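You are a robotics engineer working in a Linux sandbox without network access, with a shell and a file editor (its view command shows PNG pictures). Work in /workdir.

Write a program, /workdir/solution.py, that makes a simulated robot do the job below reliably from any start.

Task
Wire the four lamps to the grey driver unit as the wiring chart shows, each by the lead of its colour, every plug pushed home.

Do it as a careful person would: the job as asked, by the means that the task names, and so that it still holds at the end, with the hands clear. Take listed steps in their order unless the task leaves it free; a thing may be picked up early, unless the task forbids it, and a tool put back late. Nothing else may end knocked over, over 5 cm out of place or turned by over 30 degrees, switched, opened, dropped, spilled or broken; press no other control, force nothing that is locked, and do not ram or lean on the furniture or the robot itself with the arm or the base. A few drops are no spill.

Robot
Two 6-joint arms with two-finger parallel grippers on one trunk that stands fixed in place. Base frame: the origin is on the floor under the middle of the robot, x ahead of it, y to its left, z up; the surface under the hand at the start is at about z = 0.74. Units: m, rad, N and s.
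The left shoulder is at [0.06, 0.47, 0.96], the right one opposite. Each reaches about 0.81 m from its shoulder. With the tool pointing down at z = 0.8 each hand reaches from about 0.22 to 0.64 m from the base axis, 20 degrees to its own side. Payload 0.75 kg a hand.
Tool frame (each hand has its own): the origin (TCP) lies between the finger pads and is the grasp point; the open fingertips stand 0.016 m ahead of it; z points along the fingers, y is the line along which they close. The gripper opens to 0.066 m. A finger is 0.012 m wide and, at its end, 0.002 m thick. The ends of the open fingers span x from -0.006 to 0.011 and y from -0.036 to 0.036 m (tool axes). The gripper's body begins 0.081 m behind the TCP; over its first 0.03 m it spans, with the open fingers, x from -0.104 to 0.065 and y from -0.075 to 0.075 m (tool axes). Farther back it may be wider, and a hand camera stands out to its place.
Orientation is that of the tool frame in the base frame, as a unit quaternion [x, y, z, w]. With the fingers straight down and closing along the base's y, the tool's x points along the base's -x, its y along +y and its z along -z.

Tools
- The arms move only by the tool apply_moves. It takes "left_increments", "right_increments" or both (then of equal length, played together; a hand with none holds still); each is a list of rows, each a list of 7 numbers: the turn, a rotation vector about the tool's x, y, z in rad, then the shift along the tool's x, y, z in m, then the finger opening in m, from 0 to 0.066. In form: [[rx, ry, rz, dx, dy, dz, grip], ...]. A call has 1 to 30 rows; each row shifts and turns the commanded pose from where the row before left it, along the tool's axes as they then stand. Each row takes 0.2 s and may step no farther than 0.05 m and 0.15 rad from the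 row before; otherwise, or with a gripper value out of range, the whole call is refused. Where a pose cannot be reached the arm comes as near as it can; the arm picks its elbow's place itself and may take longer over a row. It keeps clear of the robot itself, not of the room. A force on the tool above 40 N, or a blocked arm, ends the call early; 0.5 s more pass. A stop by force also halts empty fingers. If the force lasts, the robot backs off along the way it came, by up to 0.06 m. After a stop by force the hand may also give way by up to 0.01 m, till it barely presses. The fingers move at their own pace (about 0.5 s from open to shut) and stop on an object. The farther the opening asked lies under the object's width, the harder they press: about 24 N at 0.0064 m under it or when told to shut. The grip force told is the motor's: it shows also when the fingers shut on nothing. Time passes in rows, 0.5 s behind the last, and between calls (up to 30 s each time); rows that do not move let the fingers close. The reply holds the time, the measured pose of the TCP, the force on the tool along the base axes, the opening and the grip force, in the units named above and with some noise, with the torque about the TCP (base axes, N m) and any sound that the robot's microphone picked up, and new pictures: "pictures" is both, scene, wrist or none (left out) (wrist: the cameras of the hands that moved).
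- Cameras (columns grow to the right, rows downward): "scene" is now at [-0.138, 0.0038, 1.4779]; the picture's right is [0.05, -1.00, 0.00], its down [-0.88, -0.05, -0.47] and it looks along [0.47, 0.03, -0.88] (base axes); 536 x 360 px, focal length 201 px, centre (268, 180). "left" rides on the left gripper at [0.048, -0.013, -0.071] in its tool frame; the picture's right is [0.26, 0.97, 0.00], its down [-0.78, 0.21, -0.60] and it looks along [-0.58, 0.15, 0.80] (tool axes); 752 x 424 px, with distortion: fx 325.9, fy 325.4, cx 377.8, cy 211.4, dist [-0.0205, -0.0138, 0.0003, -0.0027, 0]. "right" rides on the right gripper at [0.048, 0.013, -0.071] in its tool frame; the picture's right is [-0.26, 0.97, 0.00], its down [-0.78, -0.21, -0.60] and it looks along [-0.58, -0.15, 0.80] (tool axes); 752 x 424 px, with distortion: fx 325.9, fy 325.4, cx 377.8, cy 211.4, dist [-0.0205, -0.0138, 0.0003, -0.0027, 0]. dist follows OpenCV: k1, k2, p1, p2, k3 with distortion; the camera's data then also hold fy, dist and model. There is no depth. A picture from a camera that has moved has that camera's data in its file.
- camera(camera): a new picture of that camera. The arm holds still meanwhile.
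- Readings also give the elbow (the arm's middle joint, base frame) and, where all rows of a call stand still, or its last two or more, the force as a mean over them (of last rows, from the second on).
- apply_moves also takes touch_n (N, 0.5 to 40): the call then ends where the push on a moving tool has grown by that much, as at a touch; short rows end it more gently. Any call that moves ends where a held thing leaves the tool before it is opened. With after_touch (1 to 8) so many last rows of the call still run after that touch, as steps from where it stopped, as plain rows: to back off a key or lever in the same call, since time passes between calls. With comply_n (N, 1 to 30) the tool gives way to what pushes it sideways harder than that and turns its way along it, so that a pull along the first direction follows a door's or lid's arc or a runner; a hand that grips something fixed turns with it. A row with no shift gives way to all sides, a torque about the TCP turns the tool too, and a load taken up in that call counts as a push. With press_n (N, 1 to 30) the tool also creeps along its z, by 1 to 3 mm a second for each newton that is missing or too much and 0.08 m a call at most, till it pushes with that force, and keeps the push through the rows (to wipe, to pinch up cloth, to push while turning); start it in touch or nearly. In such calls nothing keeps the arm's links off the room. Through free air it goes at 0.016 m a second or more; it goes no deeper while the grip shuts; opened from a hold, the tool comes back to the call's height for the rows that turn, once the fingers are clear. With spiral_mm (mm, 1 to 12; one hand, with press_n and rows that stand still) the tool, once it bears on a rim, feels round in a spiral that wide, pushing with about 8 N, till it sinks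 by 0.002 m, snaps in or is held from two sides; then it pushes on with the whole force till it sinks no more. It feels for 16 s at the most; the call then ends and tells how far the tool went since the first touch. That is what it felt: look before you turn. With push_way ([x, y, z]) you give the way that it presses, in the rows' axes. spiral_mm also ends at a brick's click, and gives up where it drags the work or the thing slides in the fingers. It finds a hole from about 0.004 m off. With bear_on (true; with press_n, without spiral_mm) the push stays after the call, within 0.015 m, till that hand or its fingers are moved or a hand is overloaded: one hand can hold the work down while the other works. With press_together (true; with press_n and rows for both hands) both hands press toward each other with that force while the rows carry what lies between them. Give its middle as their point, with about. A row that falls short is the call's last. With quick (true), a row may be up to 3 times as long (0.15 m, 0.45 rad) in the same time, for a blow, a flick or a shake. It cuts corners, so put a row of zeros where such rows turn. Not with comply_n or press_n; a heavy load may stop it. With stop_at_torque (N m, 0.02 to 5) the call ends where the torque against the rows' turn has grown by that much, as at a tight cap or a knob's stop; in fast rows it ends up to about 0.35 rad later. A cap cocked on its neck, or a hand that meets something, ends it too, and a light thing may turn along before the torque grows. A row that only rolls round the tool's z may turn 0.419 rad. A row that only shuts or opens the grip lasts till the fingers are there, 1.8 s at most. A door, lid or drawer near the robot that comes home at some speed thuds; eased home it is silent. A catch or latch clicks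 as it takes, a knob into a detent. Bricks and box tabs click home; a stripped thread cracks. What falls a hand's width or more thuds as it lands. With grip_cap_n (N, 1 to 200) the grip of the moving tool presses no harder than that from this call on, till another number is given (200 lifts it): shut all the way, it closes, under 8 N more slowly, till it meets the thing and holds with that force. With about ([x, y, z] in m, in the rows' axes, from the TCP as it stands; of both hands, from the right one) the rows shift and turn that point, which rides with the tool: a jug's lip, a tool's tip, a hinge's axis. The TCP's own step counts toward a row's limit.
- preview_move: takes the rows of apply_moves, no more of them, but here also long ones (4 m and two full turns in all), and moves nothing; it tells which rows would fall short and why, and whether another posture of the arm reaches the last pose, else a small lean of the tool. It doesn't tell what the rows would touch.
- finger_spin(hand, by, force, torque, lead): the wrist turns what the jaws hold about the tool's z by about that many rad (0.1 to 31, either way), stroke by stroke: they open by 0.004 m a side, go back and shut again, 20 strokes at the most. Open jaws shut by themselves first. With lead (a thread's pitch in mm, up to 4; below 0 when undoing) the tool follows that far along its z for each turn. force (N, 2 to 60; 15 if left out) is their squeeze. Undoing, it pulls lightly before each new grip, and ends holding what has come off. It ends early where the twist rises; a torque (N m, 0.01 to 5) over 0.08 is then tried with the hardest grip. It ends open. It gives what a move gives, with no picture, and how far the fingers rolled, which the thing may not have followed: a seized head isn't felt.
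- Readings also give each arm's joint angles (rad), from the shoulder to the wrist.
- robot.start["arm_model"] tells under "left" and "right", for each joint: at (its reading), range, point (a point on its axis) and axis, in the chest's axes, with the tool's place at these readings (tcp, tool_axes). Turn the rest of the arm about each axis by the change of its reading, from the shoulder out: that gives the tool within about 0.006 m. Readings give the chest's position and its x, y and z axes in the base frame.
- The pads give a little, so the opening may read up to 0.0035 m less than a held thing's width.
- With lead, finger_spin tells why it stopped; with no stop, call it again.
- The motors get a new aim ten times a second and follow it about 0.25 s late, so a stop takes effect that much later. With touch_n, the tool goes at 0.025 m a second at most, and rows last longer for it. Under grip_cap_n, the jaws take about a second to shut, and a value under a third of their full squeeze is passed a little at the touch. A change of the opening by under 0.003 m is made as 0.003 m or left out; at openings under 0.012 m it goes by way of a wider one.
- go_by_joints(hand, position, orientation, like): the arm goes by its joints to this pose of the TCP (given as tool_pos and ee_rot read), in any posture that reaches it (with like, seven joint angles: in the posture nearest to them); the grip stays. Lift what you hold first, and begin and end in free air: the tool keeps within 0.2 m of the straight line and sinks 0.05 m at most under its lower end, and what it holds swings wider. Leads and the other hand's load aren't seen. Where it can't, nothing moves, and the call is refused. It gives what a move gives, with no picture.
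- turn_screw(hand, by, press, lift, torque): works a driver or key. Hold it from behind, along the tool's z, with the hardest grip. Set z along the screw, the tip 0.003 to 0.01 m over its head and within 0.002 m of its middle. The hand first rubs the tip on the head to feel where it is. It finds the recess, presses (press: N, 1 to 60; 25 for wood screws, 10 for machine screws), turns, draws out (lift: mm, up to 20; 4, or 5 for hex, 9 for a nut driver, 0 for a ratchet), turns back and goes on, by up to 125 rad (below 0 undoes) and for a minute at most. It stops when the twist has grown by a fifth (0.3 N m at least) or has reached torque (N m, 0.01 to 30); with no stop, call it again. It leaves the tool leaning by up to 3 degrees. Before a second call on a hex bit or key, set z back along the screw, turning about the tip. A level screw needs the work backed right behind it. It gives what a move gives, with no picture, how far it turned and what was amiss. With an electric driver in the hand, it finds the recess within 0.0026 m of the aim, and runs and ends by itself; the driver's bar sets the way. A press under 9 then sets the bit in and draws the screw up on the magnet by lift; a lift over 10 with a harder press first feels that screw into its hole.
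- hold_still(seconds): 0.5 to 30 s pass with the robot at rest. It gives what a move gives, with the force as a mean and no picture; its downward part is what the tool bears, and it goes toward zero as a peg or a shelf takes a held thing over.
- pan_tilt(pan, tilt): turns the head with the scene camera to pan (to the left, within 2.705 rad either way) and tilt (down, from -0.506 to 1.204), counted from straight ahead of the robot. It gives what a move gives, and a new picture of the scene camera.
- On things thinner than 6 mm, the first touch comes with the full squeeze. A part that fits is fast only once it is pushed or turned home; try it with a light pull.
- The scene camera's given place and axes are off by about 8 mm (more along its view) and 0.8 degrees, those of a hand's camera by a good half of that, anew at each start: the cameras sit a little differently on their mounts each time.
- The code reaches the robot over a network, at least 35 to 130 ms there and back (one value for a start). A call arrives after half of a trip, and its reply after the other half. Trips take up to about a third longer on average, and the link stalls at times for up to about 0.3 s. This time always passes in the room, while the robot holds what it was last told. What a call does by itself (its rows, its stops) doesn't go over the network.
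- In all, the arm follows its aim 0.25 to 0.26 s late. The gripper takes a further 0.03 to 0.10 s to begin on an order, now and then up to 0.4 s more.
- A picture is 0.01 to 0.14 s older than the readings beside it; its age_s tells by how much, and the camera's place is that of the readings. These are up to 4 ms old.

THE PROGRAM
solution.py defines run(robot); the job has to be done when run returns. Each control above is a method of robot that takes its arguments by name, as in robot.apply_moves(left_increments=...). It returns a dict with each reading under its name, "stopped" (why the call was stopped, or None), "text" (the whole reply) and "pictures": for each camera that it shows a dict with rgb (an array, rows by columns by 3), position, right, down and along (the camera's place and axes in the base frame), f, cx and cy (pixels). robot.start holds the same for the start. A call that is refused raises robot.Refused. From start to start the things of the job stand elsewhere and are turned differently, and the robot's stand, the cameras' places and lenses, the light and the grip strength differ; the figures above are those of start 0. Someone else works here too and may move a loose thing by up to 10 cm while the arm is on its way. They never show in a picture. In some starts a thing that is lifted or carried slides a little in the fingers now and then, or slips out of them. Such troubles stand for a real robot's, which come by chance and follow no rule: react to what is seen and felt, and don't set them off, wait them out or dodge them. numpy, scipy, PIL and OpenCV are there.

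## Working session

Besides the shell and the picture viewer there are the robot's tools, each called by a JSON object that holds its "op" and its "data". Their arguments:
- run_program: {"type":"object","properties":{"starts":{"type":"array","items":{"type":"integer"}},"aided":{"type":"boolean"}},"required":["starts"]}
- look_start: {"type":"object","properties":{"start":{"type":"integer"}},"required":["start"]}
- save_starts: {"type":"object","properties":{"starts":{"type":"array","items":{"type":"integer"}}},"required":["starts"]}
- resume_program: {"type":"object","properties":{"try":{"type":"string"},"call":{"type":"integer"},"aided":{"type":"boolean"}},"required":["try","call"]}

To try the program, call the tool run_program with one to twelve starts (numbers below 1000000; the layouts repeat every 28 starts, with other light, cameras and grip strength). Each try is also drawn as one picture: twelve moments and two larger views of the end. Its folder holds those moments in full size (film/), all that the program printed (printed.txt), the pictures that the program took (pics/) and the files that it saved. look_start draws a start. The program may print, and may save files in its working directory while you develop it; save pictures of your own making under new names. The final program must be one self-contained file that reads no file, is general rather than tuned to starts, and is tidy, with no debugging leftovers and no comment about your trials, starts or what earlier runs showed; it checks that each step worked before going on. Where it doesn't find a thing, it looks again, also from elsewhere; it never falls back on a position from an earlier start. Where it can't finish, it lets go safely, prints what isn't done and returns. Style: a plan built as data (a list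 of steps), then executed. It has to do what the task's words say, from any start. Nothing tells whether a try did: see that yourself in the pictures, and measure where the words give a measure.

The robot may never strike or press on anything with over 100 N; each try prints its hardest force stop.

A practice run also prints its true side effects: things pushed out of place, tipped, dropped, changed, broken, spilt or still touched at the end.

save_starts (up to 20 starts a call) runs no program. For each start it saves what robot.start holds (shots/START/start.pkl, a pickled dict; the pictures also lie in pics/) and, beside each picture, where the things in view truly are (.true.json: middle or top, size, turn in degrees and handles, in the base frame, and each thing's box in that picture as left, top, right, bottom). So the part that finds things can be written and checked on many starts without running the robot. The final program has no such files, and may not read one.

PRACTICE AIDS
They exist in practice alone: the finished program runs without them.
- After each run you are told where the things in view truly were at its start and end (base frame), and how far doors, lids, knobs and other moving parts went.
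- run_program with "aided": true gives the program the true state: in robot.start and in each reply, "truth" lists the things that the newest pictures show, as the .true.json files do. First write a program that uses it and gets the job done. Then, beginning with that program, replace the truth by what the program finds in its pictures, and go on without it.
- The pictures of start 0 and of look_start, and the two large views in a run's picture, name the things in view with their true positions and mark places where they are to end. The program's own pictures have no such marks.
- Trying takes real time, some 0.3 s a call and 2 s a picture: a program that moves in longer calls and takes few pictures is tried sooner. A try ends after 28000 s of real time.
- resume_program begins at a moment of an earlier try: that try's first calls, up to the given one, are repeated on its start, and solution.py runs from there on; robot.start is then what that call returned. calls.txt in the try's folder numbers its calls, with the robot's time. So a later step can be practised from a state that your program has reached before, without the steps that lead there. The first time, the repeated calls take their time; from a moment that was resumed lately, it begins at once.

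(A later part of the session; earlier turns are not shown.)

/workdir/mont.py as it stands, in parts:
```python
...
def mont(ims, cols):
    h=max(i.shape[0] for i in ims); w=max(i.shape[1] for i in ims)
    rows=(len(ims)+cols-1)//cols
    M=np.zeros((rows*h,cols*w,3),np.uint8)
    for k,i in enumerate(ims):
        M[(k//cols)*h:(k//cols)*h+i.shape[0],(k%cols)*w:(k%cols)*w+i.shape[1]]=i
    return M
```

View /workdir/v/a.png

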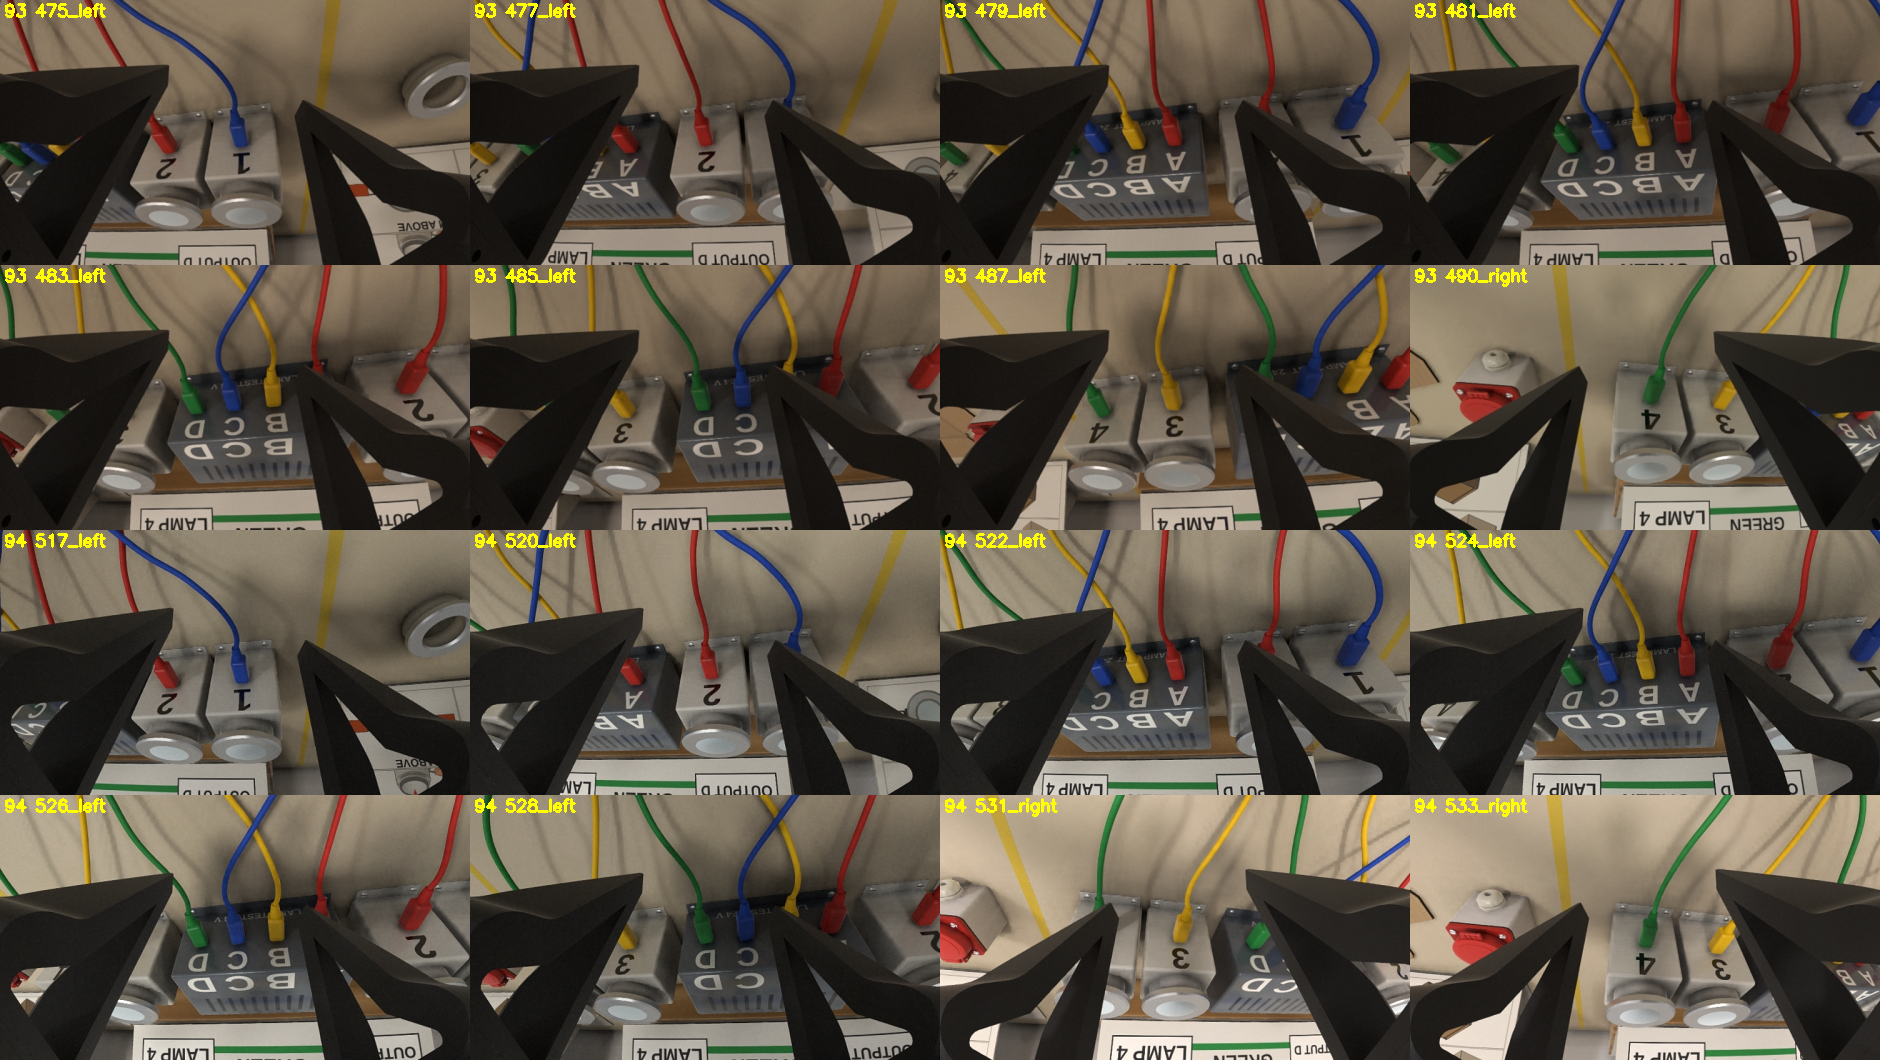

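```bash
cd /workdir && cat > endv.py <<'E'
import sys,glob,cv2,numpy as np,mont
run=sys.argv[1]; out=sys.argv[2]
rows=[]
for s in sys.argv[3:]:
    fs=sorted(glob.glob(f'runs/{run}_start{s}/pics/*.png'))[-8:]
    for f in fs:
        im=cv2.imread(f)
        im=im[90:330,250:500]
        im=cv2.resize(im,(235,226),interpolation=cv2.INTER_AREA)
        cv2.putText(im,s+' '+f.split('/')[-1][:-4],(4,16),0,0.5,(0,255,255),2)
        rows.append(im)
cv2.imwrite(out,mont.mont(rows,8))
E
python endv.py 028 v/a.png 95 96 97 98 99;python endv.py 028 v/b.png 100 101 102 103 104
```

```text
(no output)
```

View /workdir/v/a.png

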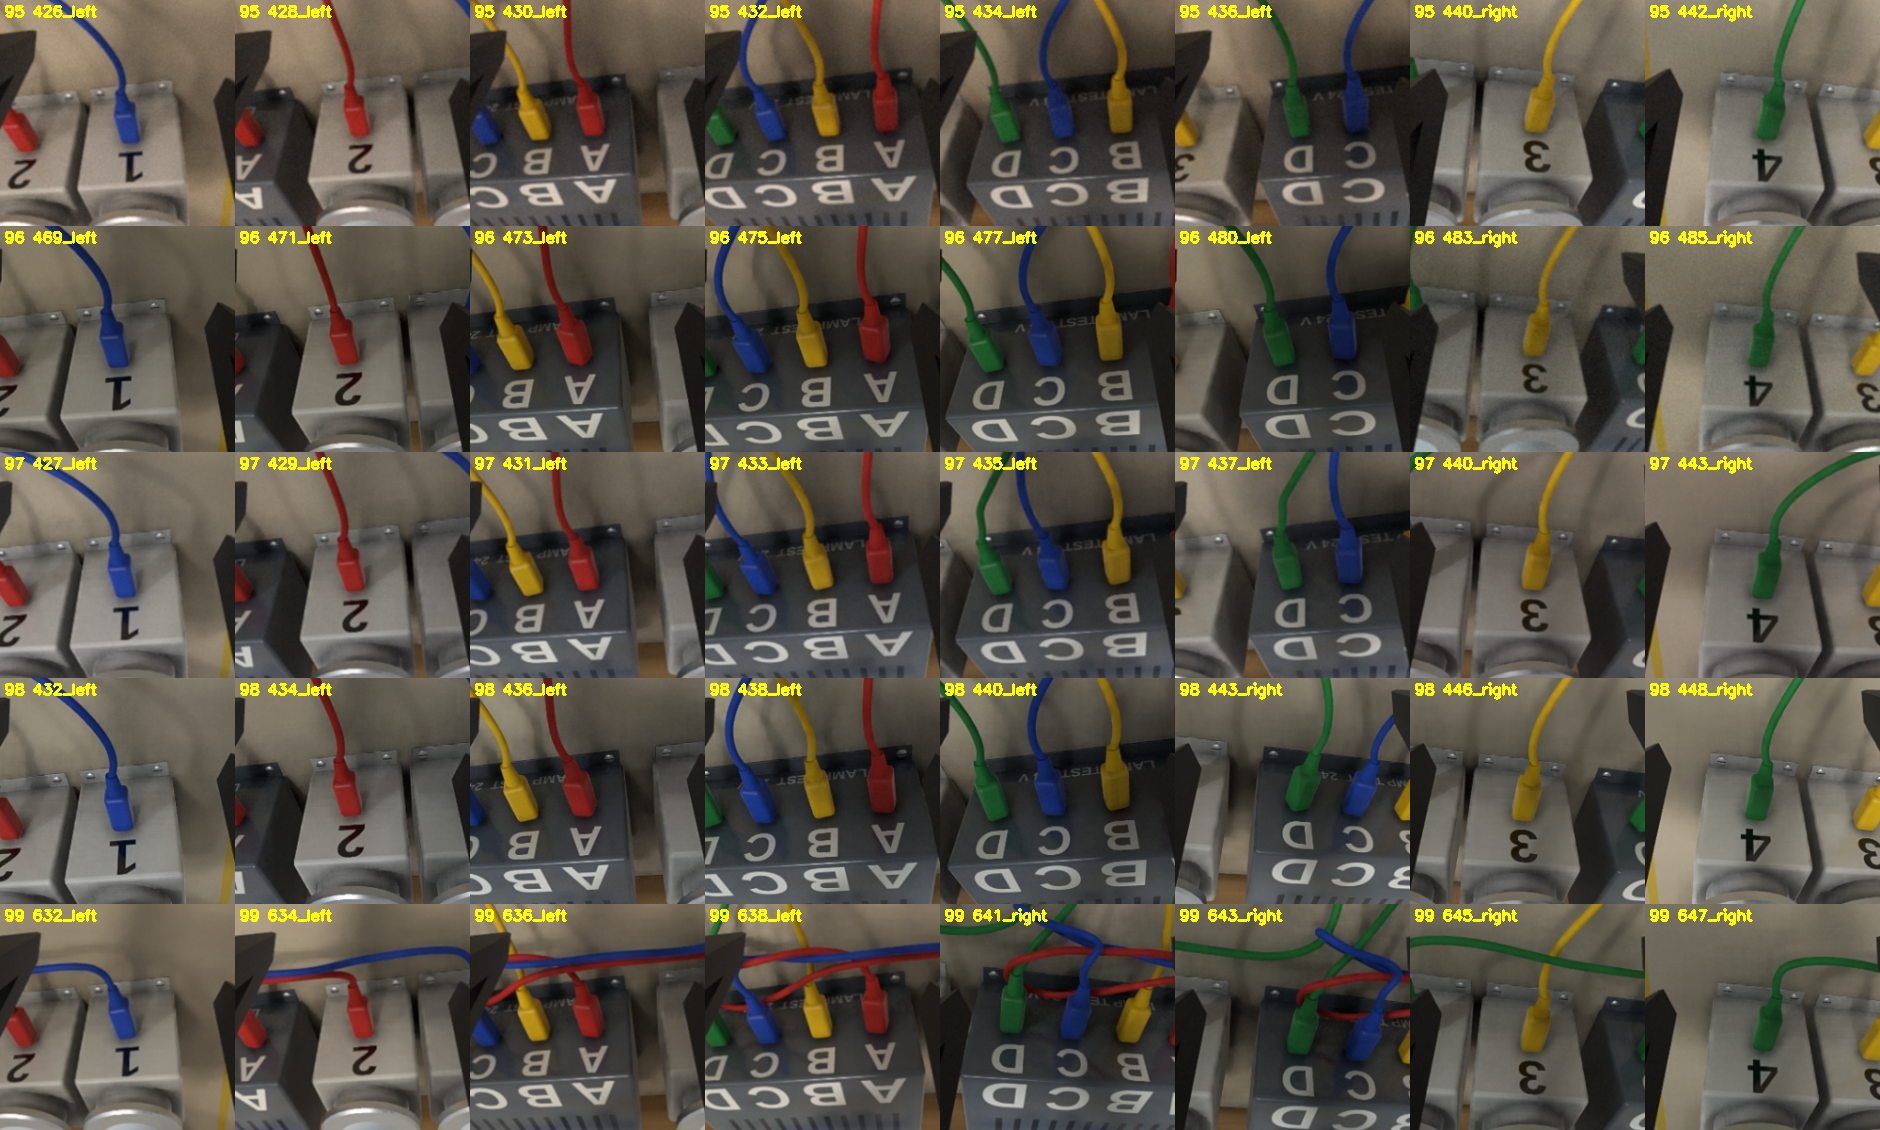

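View /workdir/v/b.png

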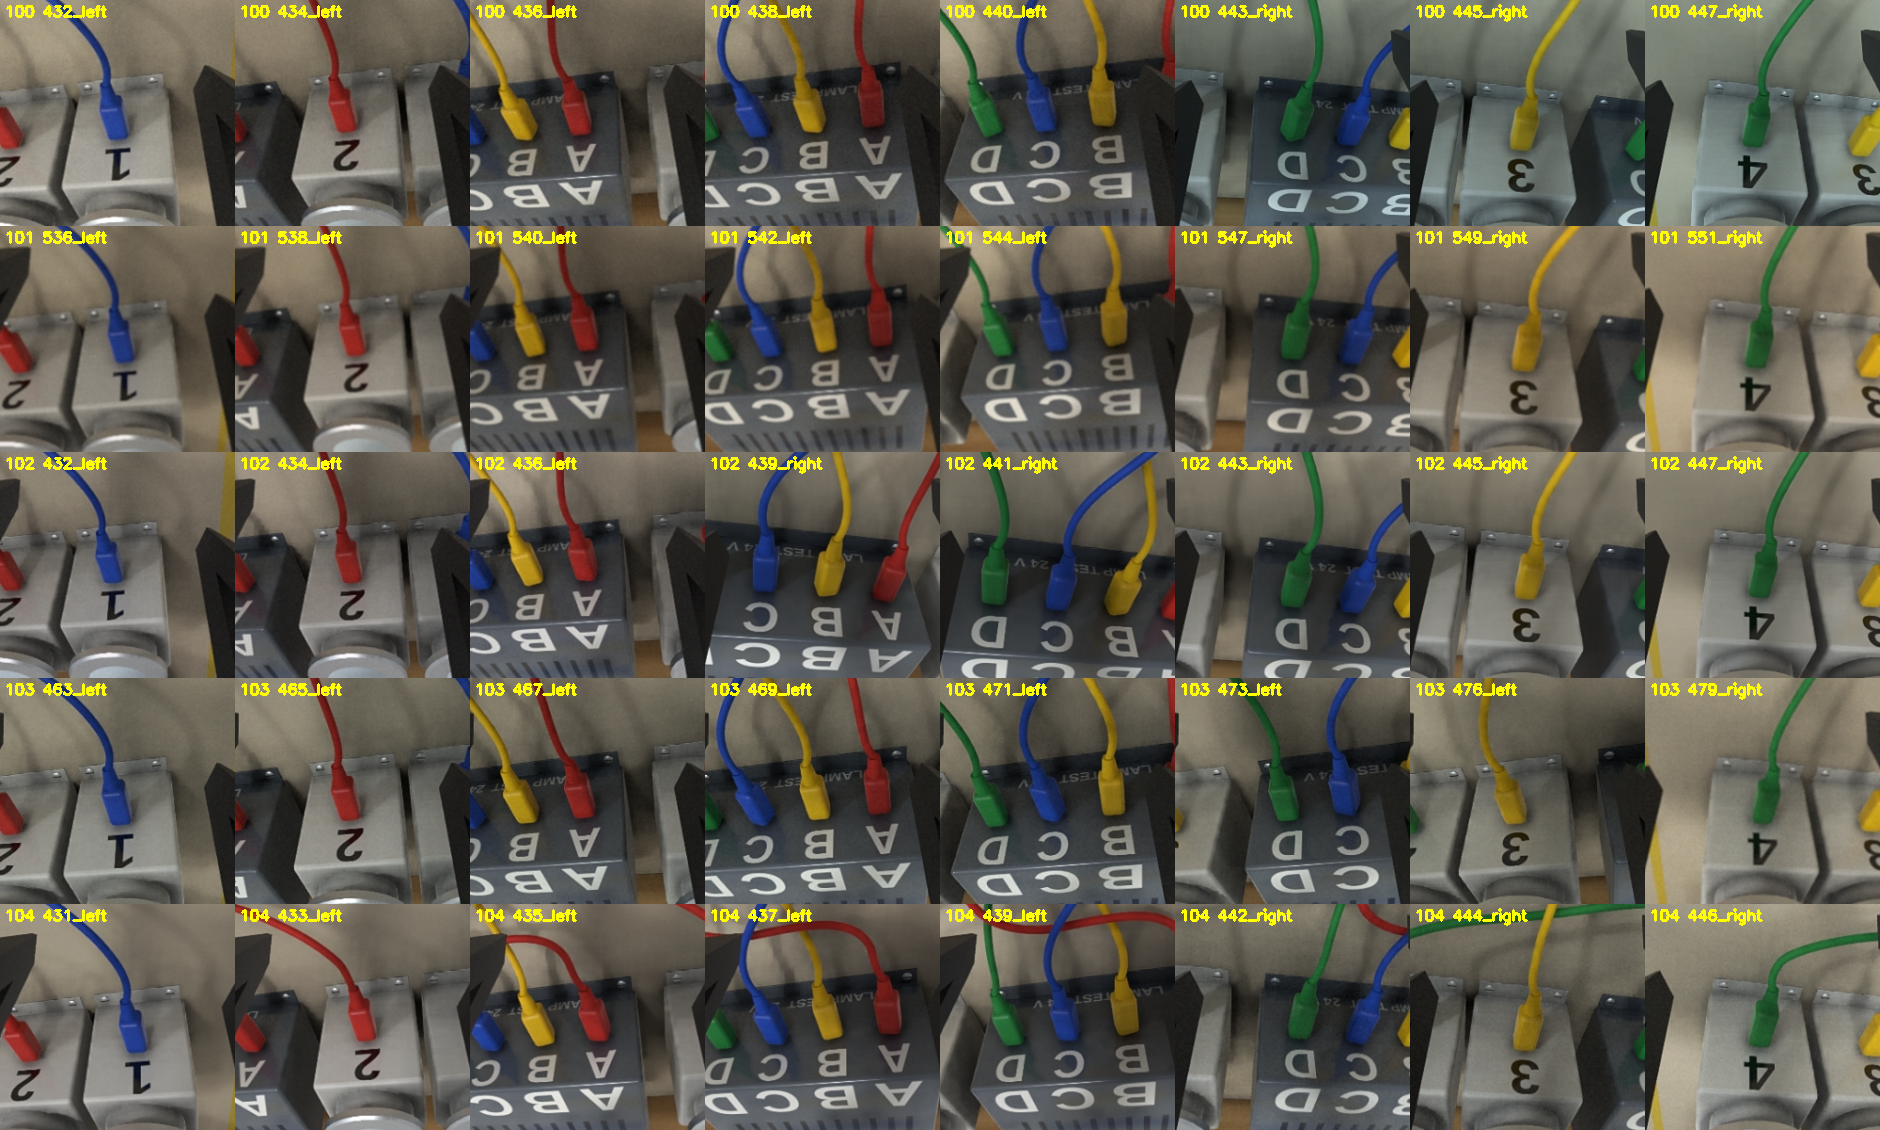

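```bash
cd /workdir && sed -n 1,520p solution.py
```

```text
"""Wire the four lamps to the driver unit as the wiring chart shows.

The hand cameras find the driver and the lamps by their labels, which also calibrates the arms, and read the
chart. Then, plug by plug: survey the table, choose a move, carry out its list of steps and look at the socket.
"""
import contextlib
import functools
import itertools
from dataclasses import dataclass

import cv2
import numpy as np
from scipy.optimize import least_squares
from scipy.spatial.transform import Rotation

MM = 0.001
EX, EY, EZ = np.eye(3)
SIDES = {"left": 1, "right": -1}
JOINTS = [0, 1, 3, 4, 5, 6]  # the joint readings that belong to real joints
OPEN = 0.066
WRIST = 0.2  # behind the tool point
REACH = 0.592  # of the wrist from the shoulder, short of a straight arm
STIFFNESS = np.array([78.0, 215.0, 220.0, 47.0, 90.0, 47.0])  # of the joints, in N m per rad

# One finger as a wedge in the tool frame, y counted outward from its pad.
FINGER = MM * np.array([(7.2, 0.5, 18.8), (7.2, 2.5, 18.8), (-2.2, 0.5, 17.4), (-2.2, 2.5, 17.4),
                        (-27, 7, -50), (18, 12, -50), (28, 31, -50), (-27, 45, -50)])


class Failed(Exception):
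    """A step did not work; the message says how."""


# ---------------------------------------------------------------- geometry

def turn(vector):
    return cv2.Rodrigues(np.asarray(vector, float))[0]


def turn_vector(matrix):
    return Rotation.from_matrix(matrix).as_rotvec()


def attitude(yaw=0.0, tilt=0.0, roll=0.0):
    """Tool axes, fingers down, then tilted ahead, rolled and yawed (degrees)."""
    yaw, tilt, roll = np.radians([yaw, tilt, roll])
    return turn(EZ * yaw) @ turn(EX * roll) @ turn(-EY * tilt) @ np.diag([-1.0, 1.0, -1.0])


def unit(vector):
    return vector / np.linalg.norm(vector, axis=-1, keepdims=True)


def plane_grid(corner, across, down, size, step):
    """Points of a picture-like grid on a plane; size is (columns, rows)."""
    u, v = np.meshgrid(np.arange(size[0]) * step, np.arange(size[1]) * step)
    return corner + u[..., None] * across + v[..., None] * down


class Chain:
    """Kinematics of one arm."""

    def __init__(self, model, chest):
        self.home = np.array(model["at"])[JOINTS]
        self.limits = np.array(model["range"])[JOINTS]
        self.points = np.array(model["point"])[JOINTS] + chest
        self.axes = unit(np.array(model["axis"])[JOINTS])
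        self.tcp = np.array(model["tcp"]) + chest
        self.tool = Rotation.from_matrix(np.array(model["tool_axes"]).T).as_matrix()

    def links(self, q):
        """Tool position and axes, and each joint's point and axis."""
        R, t, points, axes = np.eye(3), np.zeros(3), [], []
        for point, axis, angle in zip(self.points, self.axes, q - self.home):
            points.append(R @ point + t)
            axes.append(R @ axis)
            R = R @ turn(axis * angle)
            t = points[-1] - R @ point
        return R @ self.tcp + t, R @ self.tool, np.array(points), np.array(axes)

    def pose(self, q):
        return self.links(q)[:2]

    def jacobian(self, q):
        p, R, points, axes = self.links(q)
        return p, R, np.vstack([np.cross(axes, p - points).T, axes.T])

    def solve(self, p, R, q):
        """Joint angles near q that give the pose, or None."""
        for _ in range(40):
            at, axes, J = self.jacobian(q)
            error = np.r_[p - at, turn_vector(R @ axes.T)]
            if np.abs(error).max() < 1e-6:
                return q
            step = np.linalg.solve(J.T @ J + 1e-6 * np.eye(6), J.T @ error)
            q = q + step * min(1.0, 0.4 / np.abs(step).max())
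        return None


class View:
    """A picture of a hand camera, placed by its arm's present calibration."""

    def __init__(self, arm, picture):
        self.arm, self.q, self.opening = arm, arm.q, arm.opening
        self.rgb = picture["rgb"]
        self.focal = np.array([picture["f"], picture["fy"]])
        self.centre = np.array([picture["cx"], picture["cy"]]) - 0.5
        self.lens = picture["dist"]
        self.marks = {}
        self.place(arm.errors)

    @property
    def colours(self):
        """The picture with the bare table's colour as 1."""
        return (self.rgb / self.arm.table_colour).astype(np.float32) ** self.arm.gamma

    def place(self, errors):
        self.tcp, self.tool = self.arm.chain.pose(self.q + errors[:6])
        offset, axes = self.arm.mount
        self.position = self.tcp + self.tool @ (offset + errors[9:12])
        self.axes = self.tool @ turn(errors[6:9]) @ axes

    def project(self, points):
        local = (points - self.position) @ self.axes
        depth = np.maximum(local[..., 2], 1e-3)
        x, y = local[..., 0] / depth, local[..., 1] / depth
        k1, k2, p1, p2 = self.lens[:4]
        r2 = np.minimum(x * x + y * y, 2.5)
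        radial = 1 + k1 * r2 + k2 * r2 * r2
        x, y = np.clip(x, -9, 9), np.clip(y, -9, 9)
        return self.centre + self.focal * np.stack([
            x * radial + 2 * p1 * x * y + p2 * (r2 + 2 * x * x),
            y * radial + 2 * p2 * x * y + p1 * (r2 + 2 * y * y)], -1)

    def finger(self, side):
        return self.tcp + (FINGER + EY * self.opening / 2) * [1, side, 1] @ self.tool.T

    def free(self, margin, blockers=None):
        """Mask of the pixels clear of the blockers (convex point sets; both fingers if left out)."""
        mask = np.ones(self.rgb.shape[:2], np.uint8)
        for points in [self.finger(1), self.finger(-1)] if blockers is None else blockers:
            cv2.fillConvexPoly(mask, cv2.convexHull(np.round(self.project(points)).astype(np.int32)), 0)
        return cv2.erode(mask, np.ones((2 * margin + 1,) * 2, np.uint8))

    def sample(self, image, points):
        """An image of this view's size, read where the view shows a grid of points."""
        pixels = self.project(points).astype(np.float32)
        return cv2.remap(image.astype(np.float32), pixels, None, cv2.INTER_LINEAR)

    def unwarp(self, grid, margin=4):
        """The colours at the grid's points, and which of the points are seen."""
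        return self.sample(self.rgb, grid), self.sample(self.free(margin), grid) > 0.99


# -------------------------------------------------------------------- arms

class Arm:
    """One arm. Poses given to it and read from it are true, calibrated poses."""

    def __init__(self, robot, name):
        start = robot.start
        self.robot, self.name, self.side = robot, name, SIDES[name]
        self.chain = Chain(start["arm_model"][name], np.array(start["chest position"]))
        self.errors = np.zeros(12)  # six joint offsets, the camera's turn and its shift
        self.table_colour, self.gamma = None, 1.0  # what evens out the colours of this arm's camera
        self.heard = ""
        self.take(start)
        self.command, self.grip = self.read, OPEN
        picture, (p, R) = start["pictures"][name], self.read
        axes = np.array([picture["right"], picture["down"], picture["along"]]).T
        self.mount = R.T @ (picture["position"] - p), Rotation.from_matrix(R.T @ axes).as_matrix()

    def take(self, reply):
        def get(key):
            return np.array(reply[f"{self.name}_{key}"])
        self.read = get("tool_pos"), Rotation.from_quat(get("ee_rot")).as_matrix()
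        angles = get("joint angles")[JOINTS]
        refined = self.chain.solve(*self.read, angles)
        self.q = angles if refined is None or np.abs(refined - angles).max() > 0.03 else refined
        self.force, self.opening = get("force"), float(get("opening"))

    @property
    def pose(self):
        return self.chain.pose(self.q + self.errors[:6])

    @property
    def lag(self):
        """How far the commanded position lies ahead of the tool."""
        return self.command[0] - self.read[0]

    @property
    def trail(self):
        """How far each joint lies behind its command."""
        commanded = self.chain.solve(*self.command, self.q)
        return np.zeros(6) if commanded is None else commanded - self.q

    def stretch(self, p, R):
        """From the shoulder to where the wrist has to be for a pose."""
        return p - WRIST * R[:, 2] - self.chain.points[1]

    def within_reach(self, p, R):
        """The position, drawn toward the shoulder if the arm would be all but straight."""
        wrist = self.stretch(p, R)
        return p - unit(wrist) * max(0.0, np.linalg.norm(wrist) - REACH + 0.006)

    def posture(self, p, R):
        """True joint angles for a pose, elbow up, or None where there is little margin."""
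        wrist = self.stretch(p, R)
        if np.linalg.norm(wrist) > REACH:
            return None
        bearing = -self.side * np.arctan2(wrist[1], wrist[0])
        yaw = np.arctan2(-R[0, 1], R[1, 1])
        q = self.chain.solve(p, R, np.array([bearing, 0.6, 1.4, 0.0, 1.1, bearing + self.side * yaw]))
        if q is None:
            return None
        q[5] = (q[5] + np.pi) % (2 * np.pi) - np.pi
        inside = (q > self.chain.limits[:, 0] + 0.1) & (q < self.chain.limits[:, 1] - 0.1)
        return q if inside.all() and q[4] > 0.25 else None

    def rows_to(self, p, R, pace):
        """Rows that bring the commanded pose, as the motors count it, straight to p, R."""
        at, axes = self.command
        spin = turn_vector(axes.T @ R)
        count = int(np.ceil(max(np.linalg.norm(p - at) / pace, np.linalg.norm(spin) / 0.148, 1e-9)))
        rows = []
        for _ in range(count):
            rows.append([*(spin / count).tolist(), *(axes.T @ (p - at) / count).tolist(), self.grip])
            axes = axes @ turn(spin / count)
        self.command = p, R
        return rows

    def play(self, rows, **options):
        """Run rows and return the last reply; raises Failed if the robot broke them off."""
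        for first in range(0, len(rows), 30):
            reply = self.robot.apply_moves(**{f"{self.name}_increments": rows[first:first + 30]}, **options)
            self.take(reply)
            self.heard += "".join(line for line in reply["text"].splitlines() if line.startswith("heard"))
            if reply["stopped"] or "out of reach" in reply["text"]:
                self.command = self.read
                raise Failed(f"the {self.name} hand was stopped: {reply['stopped'] or 'out of reach'}")
        return reply

    def go(self, *poses, pace=0.035):
        """Move through the poses in straight lines, turning the way the joints would."""
        goals = [self.posture(p, R) for p, R in poses]
        if any(goal is None for goal in goals):
            raise Failed(f"the {self.name} hand cannot reach its goal")
        rows, q = [], self.q + self.errors[:6]
        for (p, _), goal in zip(poses, goals):
            at = self.chain.pose(q)[0]
            count = int(max(np.linalg.norm(p - at) / pace, np.abs(goal - q).max() / 0.12)) + 1
            for share in np.arange(1, count + 1) / count:
                between = q + share * (goal - q)
                axes = self.chain.pose(between)[1]
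                straight = self.chain.solve(self.within_reach(at + share * (p - at), axes), axes, between)
                rows += self.rows_to(*self.chain.pose((between if straight is None else straight)
                                                      - self.errors[:6]), 0.049)
            q = goal
        self.play(rows)

    def shift(self, step, pace=0.02):
        """Shift the commanded position."""
        self.play(self.rows_to(self.command[0] + step, self.command[1], pace))

    def rise_to(self, height):
        p, R = self.pose
        self.shift(self.within_reach(p + EZ * max(0.0, height - p[2]), R) - p)

    def bear(self, q, trail, force):
        """Push with a force from the joint angles q: each soft joint is led by its share of the load."""
        lead = self.chain.jacobian(q)[2][:3].T @ force / STIFFNESS
        start = self.q + self.trail
        count = int(np.abs(q + trail + lead - start).max() / 0.012) + 1
        self.play([row for between in np.linspace(start, q + trail + lead, count + 1)[1:]
                   for row in self.rows_to(*self.chain.pose(between), 0.049)])

        self.grip = opening
        self.play([[0.0] * 6 + [opening]] * 2)

    def look(self):
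        return View(self, self.play([[0.0] * 6 + [self.grip]], pictures="wrist")["pictures"][self.name])


# ------------------------------------------------- the driver and the lamps

# How far each socket lies to the left of the driver's middle.
SOCKETS = {"1": 0.2, "2": 0.13, "A": 0.054, "B": 0.018,
           "C": -0.018, "D": -0.054, "3": -0.13, "4": -0.2}
SOCKET_HEIGHT = 0.0415  # above the table
LABEL_RISE = 0.0225  # from a socket up to the middle of its label
TABLE_ABOUT = 0.74
LEGIBLE = 0.72  # the least score of a label that is found

# Pen strokes of the printed characters, in hundredths of their height.
STROKES = {
    "1": [[(-22, 34), (3, 44), (3, -40)], [(-23, -40), (28, -40)]],
    "2": [[(-25, 31), (-15, 42), (6, 44), (20, 37), (23, 21), (16, 6), (-17, -22), (-27, -41),
           (26, -41)]],
    "3": [[(-25, 31), (-14, 42), (12, 42), (23, 25), (12, 3), (-5, 2), (12, 1), (26, -20),
           (17, -39), (-10, -42), (-26, -29)]],
    "4": [[(17, -41), (17, 44), (9, 42), (-30, -21), (32, -21)]],
    "A": [[(-35, -41), (-6, 42), (6, 42), (36, -41)], [(-24, -15), (24, -15)]],
    "B": [[(-33, 3), (15, 3), (31, 21), (28, 36), (11, 43), (-34, 43), (-34, -40), (15, -40),
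           (35, -31), (36, -13), (16, 3)]],
    "C": [[(34, 29), (18, 41), (-7, 42), (-27, 33), (-36, 12), (-33, -20), (-19, -36), (2, -42),
           (21, -38), (34, -25)]],
    "D": [[(-34, 42), (7, 42), (29, 28), (36, 0), (27, -27), (7, -40), (-34, -41), (-34, 42)]],
}


def glyph(name, height, size, blur):
    """A character's ink, centred on a canvas of (columns, rows); all in pixels."""
    fine = 8
    canvas = np.zeros((size[1] * fine, size[0] * fine), np.uint8)
    middle = (np.array(size) * fine - 1) / 2
    for stroke in STROKES[name]:
        points = middle + np.array(stroke) * [1, -1] * height * fine / 100
        cv2.polylines(canvas, [np.round(points * 16).astype(np.int32)], False, 255,
                      round(0.18 * height * fine), cv2.LINE_AA, 4)
    ink = cv2.resize(canvas.astype(np.float32) / 255, size, interpolation=cv2.INTER_AREA)
    return cv2.GaussianBlur(ink, (0, 0), blur)


def label_picture(name, step):
    """A socket's label: dark on a lamp, light on the driver."""
    height, shade = (0.0215, -1) if name.isdigit() else (0.019, 1)
    half = round(0.012 / step)
    return shade * glyph(name, height / step, (2 * half + 1,) * 2, max(0.7, 0.6 * MM / step))


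def correlate(image, seen, template, least_seen):
    """Normalised correlation over the seen pixels; zero where too little is seen."""
    def total(a, b):
        return cv2.matchTemplate(a.astype(np.float32), b.astype(np.float32), cv2.TM_CCORR)
    image = (image - image.mean()) * seen
    ones = np.ones_like(template)
    count = np.maximum(total(seen, ones), 1)
    mean_image, mean_template = total(image, ones) / count, total(seen, template) / count
    spread_image = total(image ** 2, ones) / count - mean_image ** 2
    spread_template = total(seen, template ** 2) / count - mean_template ** 2
    shared = total(image, template) / count - mean_image * mean_template
    score = shared / np.sqrt(np.maximum(spread_image, 4) * np.maximum(spread_template, 0.01))
    return score * (count >= least_seen * template.size)


def peak(score):
    """Height and sub-pixel (column, row) of the best score; height 0 if it lies on the border."""
    row, column = np.unravel_index(score.argmax(), score.shape)
    if not (0 < row < score.shape[0] - 1 and 0 < column < score.shape[1] - 1):
        return 0.0, np.zeros(2)
    lines = score[row, column - 1:column + 2], score[row - 1:row + 2, column]
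    if min(line.min() for line in lines) <= 0:
        return 0.0, np.zeros(2)
    offset = [(a - c) / (2 * (a - 2 * b + c) - 1e-9) for a, b, c in lines]
    return float(score[row, column]), np.array([column, row]) + offset


def search_plane(view, middle, across, down, template, step, reach, least_seen=0.9):
    """Score and place of the template on a plane, within reach of where it is expected."""
    border = round(reach / step)
    size = np.array(template.shape[::-1]) + 2 * border
    half = (size - 1) / 2 * step
    colours, seen = view.unwarp(plane_grid(middle - half[0] * across - half[1] * down,
                                           across, down, size, step))
    if not seen.any():
        return 0.0, middle
    score, at = peak(correlate(colours.mean(2), seen, template, least_seen))
    return score, middle + (at[0] - border) * step * across + (at[1] - border) * step * down


class Rig:
    """The row of driver and lamps: the middle of its sockets and the way it faces."""

    def __init__(self, numbers):
        self.numbers = np.array(numbers, float)
        self.middle, self.yaw = self.numbers[:3], self.numbers[3]
        self.axes = turn(EZ * self.yaw)
        self.inward, self.leftward, _ = self.axes.T
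        self.table = self.middle[2] - SOCKET_HEIGHT

    def socket(self, name):
        return self.middle + SOCKETS[name] * self.leftward

    def label(self, name):
        return self.socket(name) + LABEL_RISE * EZ

    def find_label(self, view, name, reach):
        """Score and seeming place of a label in a view."""
        return search_plane(view, self.label(name), -self.leftward, -EZ, label_picture(name, 0.5 * MM), 0.5 * MM, reach)

    def mark_labels(self, view, reach):
        """Note in the view at which pixels it shows the labels."""
        view.marks = {}
        for name in SOCKETS:
            if unit(self.label(name) - view.position) @ self.inward > 0.4:
                score, at = self.find_label(view, name, reach)
                if score > LEGIBLE:
                    view.marks[name] = view.project(at)


def spot_labels(view):
    """Search a whole picture for the row of labels; note them and return a rough Rig, or None."""
    step, width, height = 1.25 * MM, 800, 120
    templates = {name: label_picture(name, step) for name in SOCKETS}
    half, best = len(templates["A"]) // 2, (0.0,)
    for depth in np.arange(0.42, 0.61, 0.02):
        grid = plane_grid(np.array([depth, 0.5, TABLE_ABOUT + 0.14]), -EY, -EZ, (width, height), step)
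        colours, seen = view.unwarp(grid, margin=12)
        scores = {name: correlate(colours.mean(2), seen, template, 0.85)
                  for name, template in templates.items()}
        votes = {name: cv2.dilate(np.maximum(score - 0.5, 0), np.ones((5, 7)))
                 for name, score in scores.items()}
        for slope in np.linspace(-0.12, 0.12, 9):
            shifts = {name: np.round(np.array([1, slope]) * SOCKETS[name] / step) for name in SOCKETS}
            total = sum(cv2.warpAffine(votes[name], np.c_[np.eye(2), shifts[name]], votes[name].shape[::-1])
                        for name in SOCKETS)
            if total.max() > best[0]:
                best = total.max(), np.array(cv2.minMaxLoc(total)[3]), shifts, scores, grid
    if best[0] < 0.8:
        return None
    _, middle, shifts, scores, grid = best
    for name, score in scores.items():
        column, row = np.maximum(middle - shifts[name] - 4, 0).astype(int)
        window = score[row:row + 9, column:column + 9]
        if window.size and window.max() > 0.65:
            across, down = cv2.minMaxLoc(window)[3]
            view.marks[name] = view.project(grid[row + down + half, column + across + half])
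    if len(view.marks) < 3:
        view.marks = {}
        return None
    x, y, _ = grid[middle[1] + half, middle[0] + half]
    return Rig([x, y, TABLE_ABOUT + SOCKET_HEIGHT, 0.0])


def calibrate(rig, arms, views):
    """Fit the rig's place and the arms' errors to the labels marked in the views."""
    spread = np.r_[np.radians([0.7, 0.5, 0.5, 2.5, 1.5, 1.5, 0.5, 0.5, 0.4]), [0.003] * 3]
    scale = np.r_[0.01, 0.01, 0.002, 0.05, np.tile(spread, len(arms))]
    marked = [view for view in views if view.marks]

    def misfit(scaled):
        numbers = scaled * scale
        trial = Rig(numbers[:4])
        parts = [[(trial.table - TABLE_ABOUT) / scale[2]], scaled[3:]]
        for view in marked:
            view.place(numbers[4:].reshape(-1, 12)[arms.index(view.arm)])
            points = np.array([trial.label(name) for name in view.marks])
            noise = np.hypot(0.3, 0.08 / np.linalg.norm(points - view.position, axis=1))
            errors = (view.project(points) - list(view.marks.values())) / noise[:, None]
            parts.append((errors / (1 + (errors / 3) ** 2) ** 0.25).ravel())
        return np.concatenate(parts)

    start = np.concatenate([rig.numbers] + [arm.errors for arm in arms])
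    numbers = least_squares(misfit, start / scale, max_nfev=30, ftol=1e-4).x * scale
    for arm, errors in zip(arms, numbers[4:].reshape(-1, 12)):
        arm.errors = errors
    for view in views:
        view.place(view.arm.errors)
    return Rig(numbers[:4])


def viewpoint(arm, target, R, distance, below=0.0):
    """Tool pose from which the camera shows the target, so many degrees under its axis."""
    offset, axes = arm.mount
    _, down, along = (R @ axes).T
    ray = along * np.cos(np.radians(below)) - down * np.sin(np.radians(below))
    return target - distance * ray - R @ offset, R


# --------------------------------------------------------- leads and plugs

# The leads' colours, divided by the table's colour.
COLOURS = {"red": (0.98, 0.33, 0.35), "yellow": (1.1, 0.95, 0.25),
           "green": (0.31, 0.72, 0.44), "blue": (0.3, 0.46, 1.11)}
DRIVER_SHADE, LEAD_SHADE = 0.48, 0.45  # the driver's face and the darkest channel of a plug's top, likewise
PLUG_HALF = 0.0065  # half the width of a plug's body
PIN_TIP = 0.025  # ahead of the plug's middle
PIN_LENGTH = 0.010


def plug_shape(front=15.0, rear=-12.1, half=6.4, radius=2.6, wide=4.45, narrow=3.0, end=-25.0):
    """Surface points of the rounded body and of the boot; x runs toward the pin."""
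    ball = unit(np.array([p for p in itertools.product((0, 1, 2), repeat=3) if max(p) == 2], float))
    body = [np.array([(front + rear) / 2, 0, 0]) + np.array(signs) * (
        np.array([(front - rear) / 2, half, half]) - radius + radius * ball)
        for signs in itertools.product((1, -1), repeat=3)]
    angles = np.linspace(0, 2 * np.pi, 24, endpoint=False)
    boot = [np.c_[np.full(24, x), r * np.cos(angles), r * np.sin(angles)]
            for x, r in ((rear, wide), (end, narrow))]
    return MM * np.concatenate(body), MM * np.concatenate(boot)


BODY, BOOT = plug_shape()


@dataclass(eq=False)
class Plug:
    colour: str
    middle: np.ndarray
    axes: np.ndarray  # columns: toward the pin, to its left, up
    match: float = 0.0  # how much of its outline the pictures bear out

    @property
    def tip(self):
        return self.middle + PIN_TIP * self.axes[:, 0]

    @property
    def heading(self):
        return np.degrees(np.arctan2(self.axes[1, 0], self.axes[0, 0]))

    def points(self, shape):
        return self.middle + shape @ self.axes.T

    def moved(self, change):
        """The plug shifted and turned along its own axes."""
        return Plug(self.colour, self.points(change[:3]), self.axes @ turn(change[3:]))

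    def in_tool(self, p, R):
        """The plug in the frame of a tool at this pose."""
```

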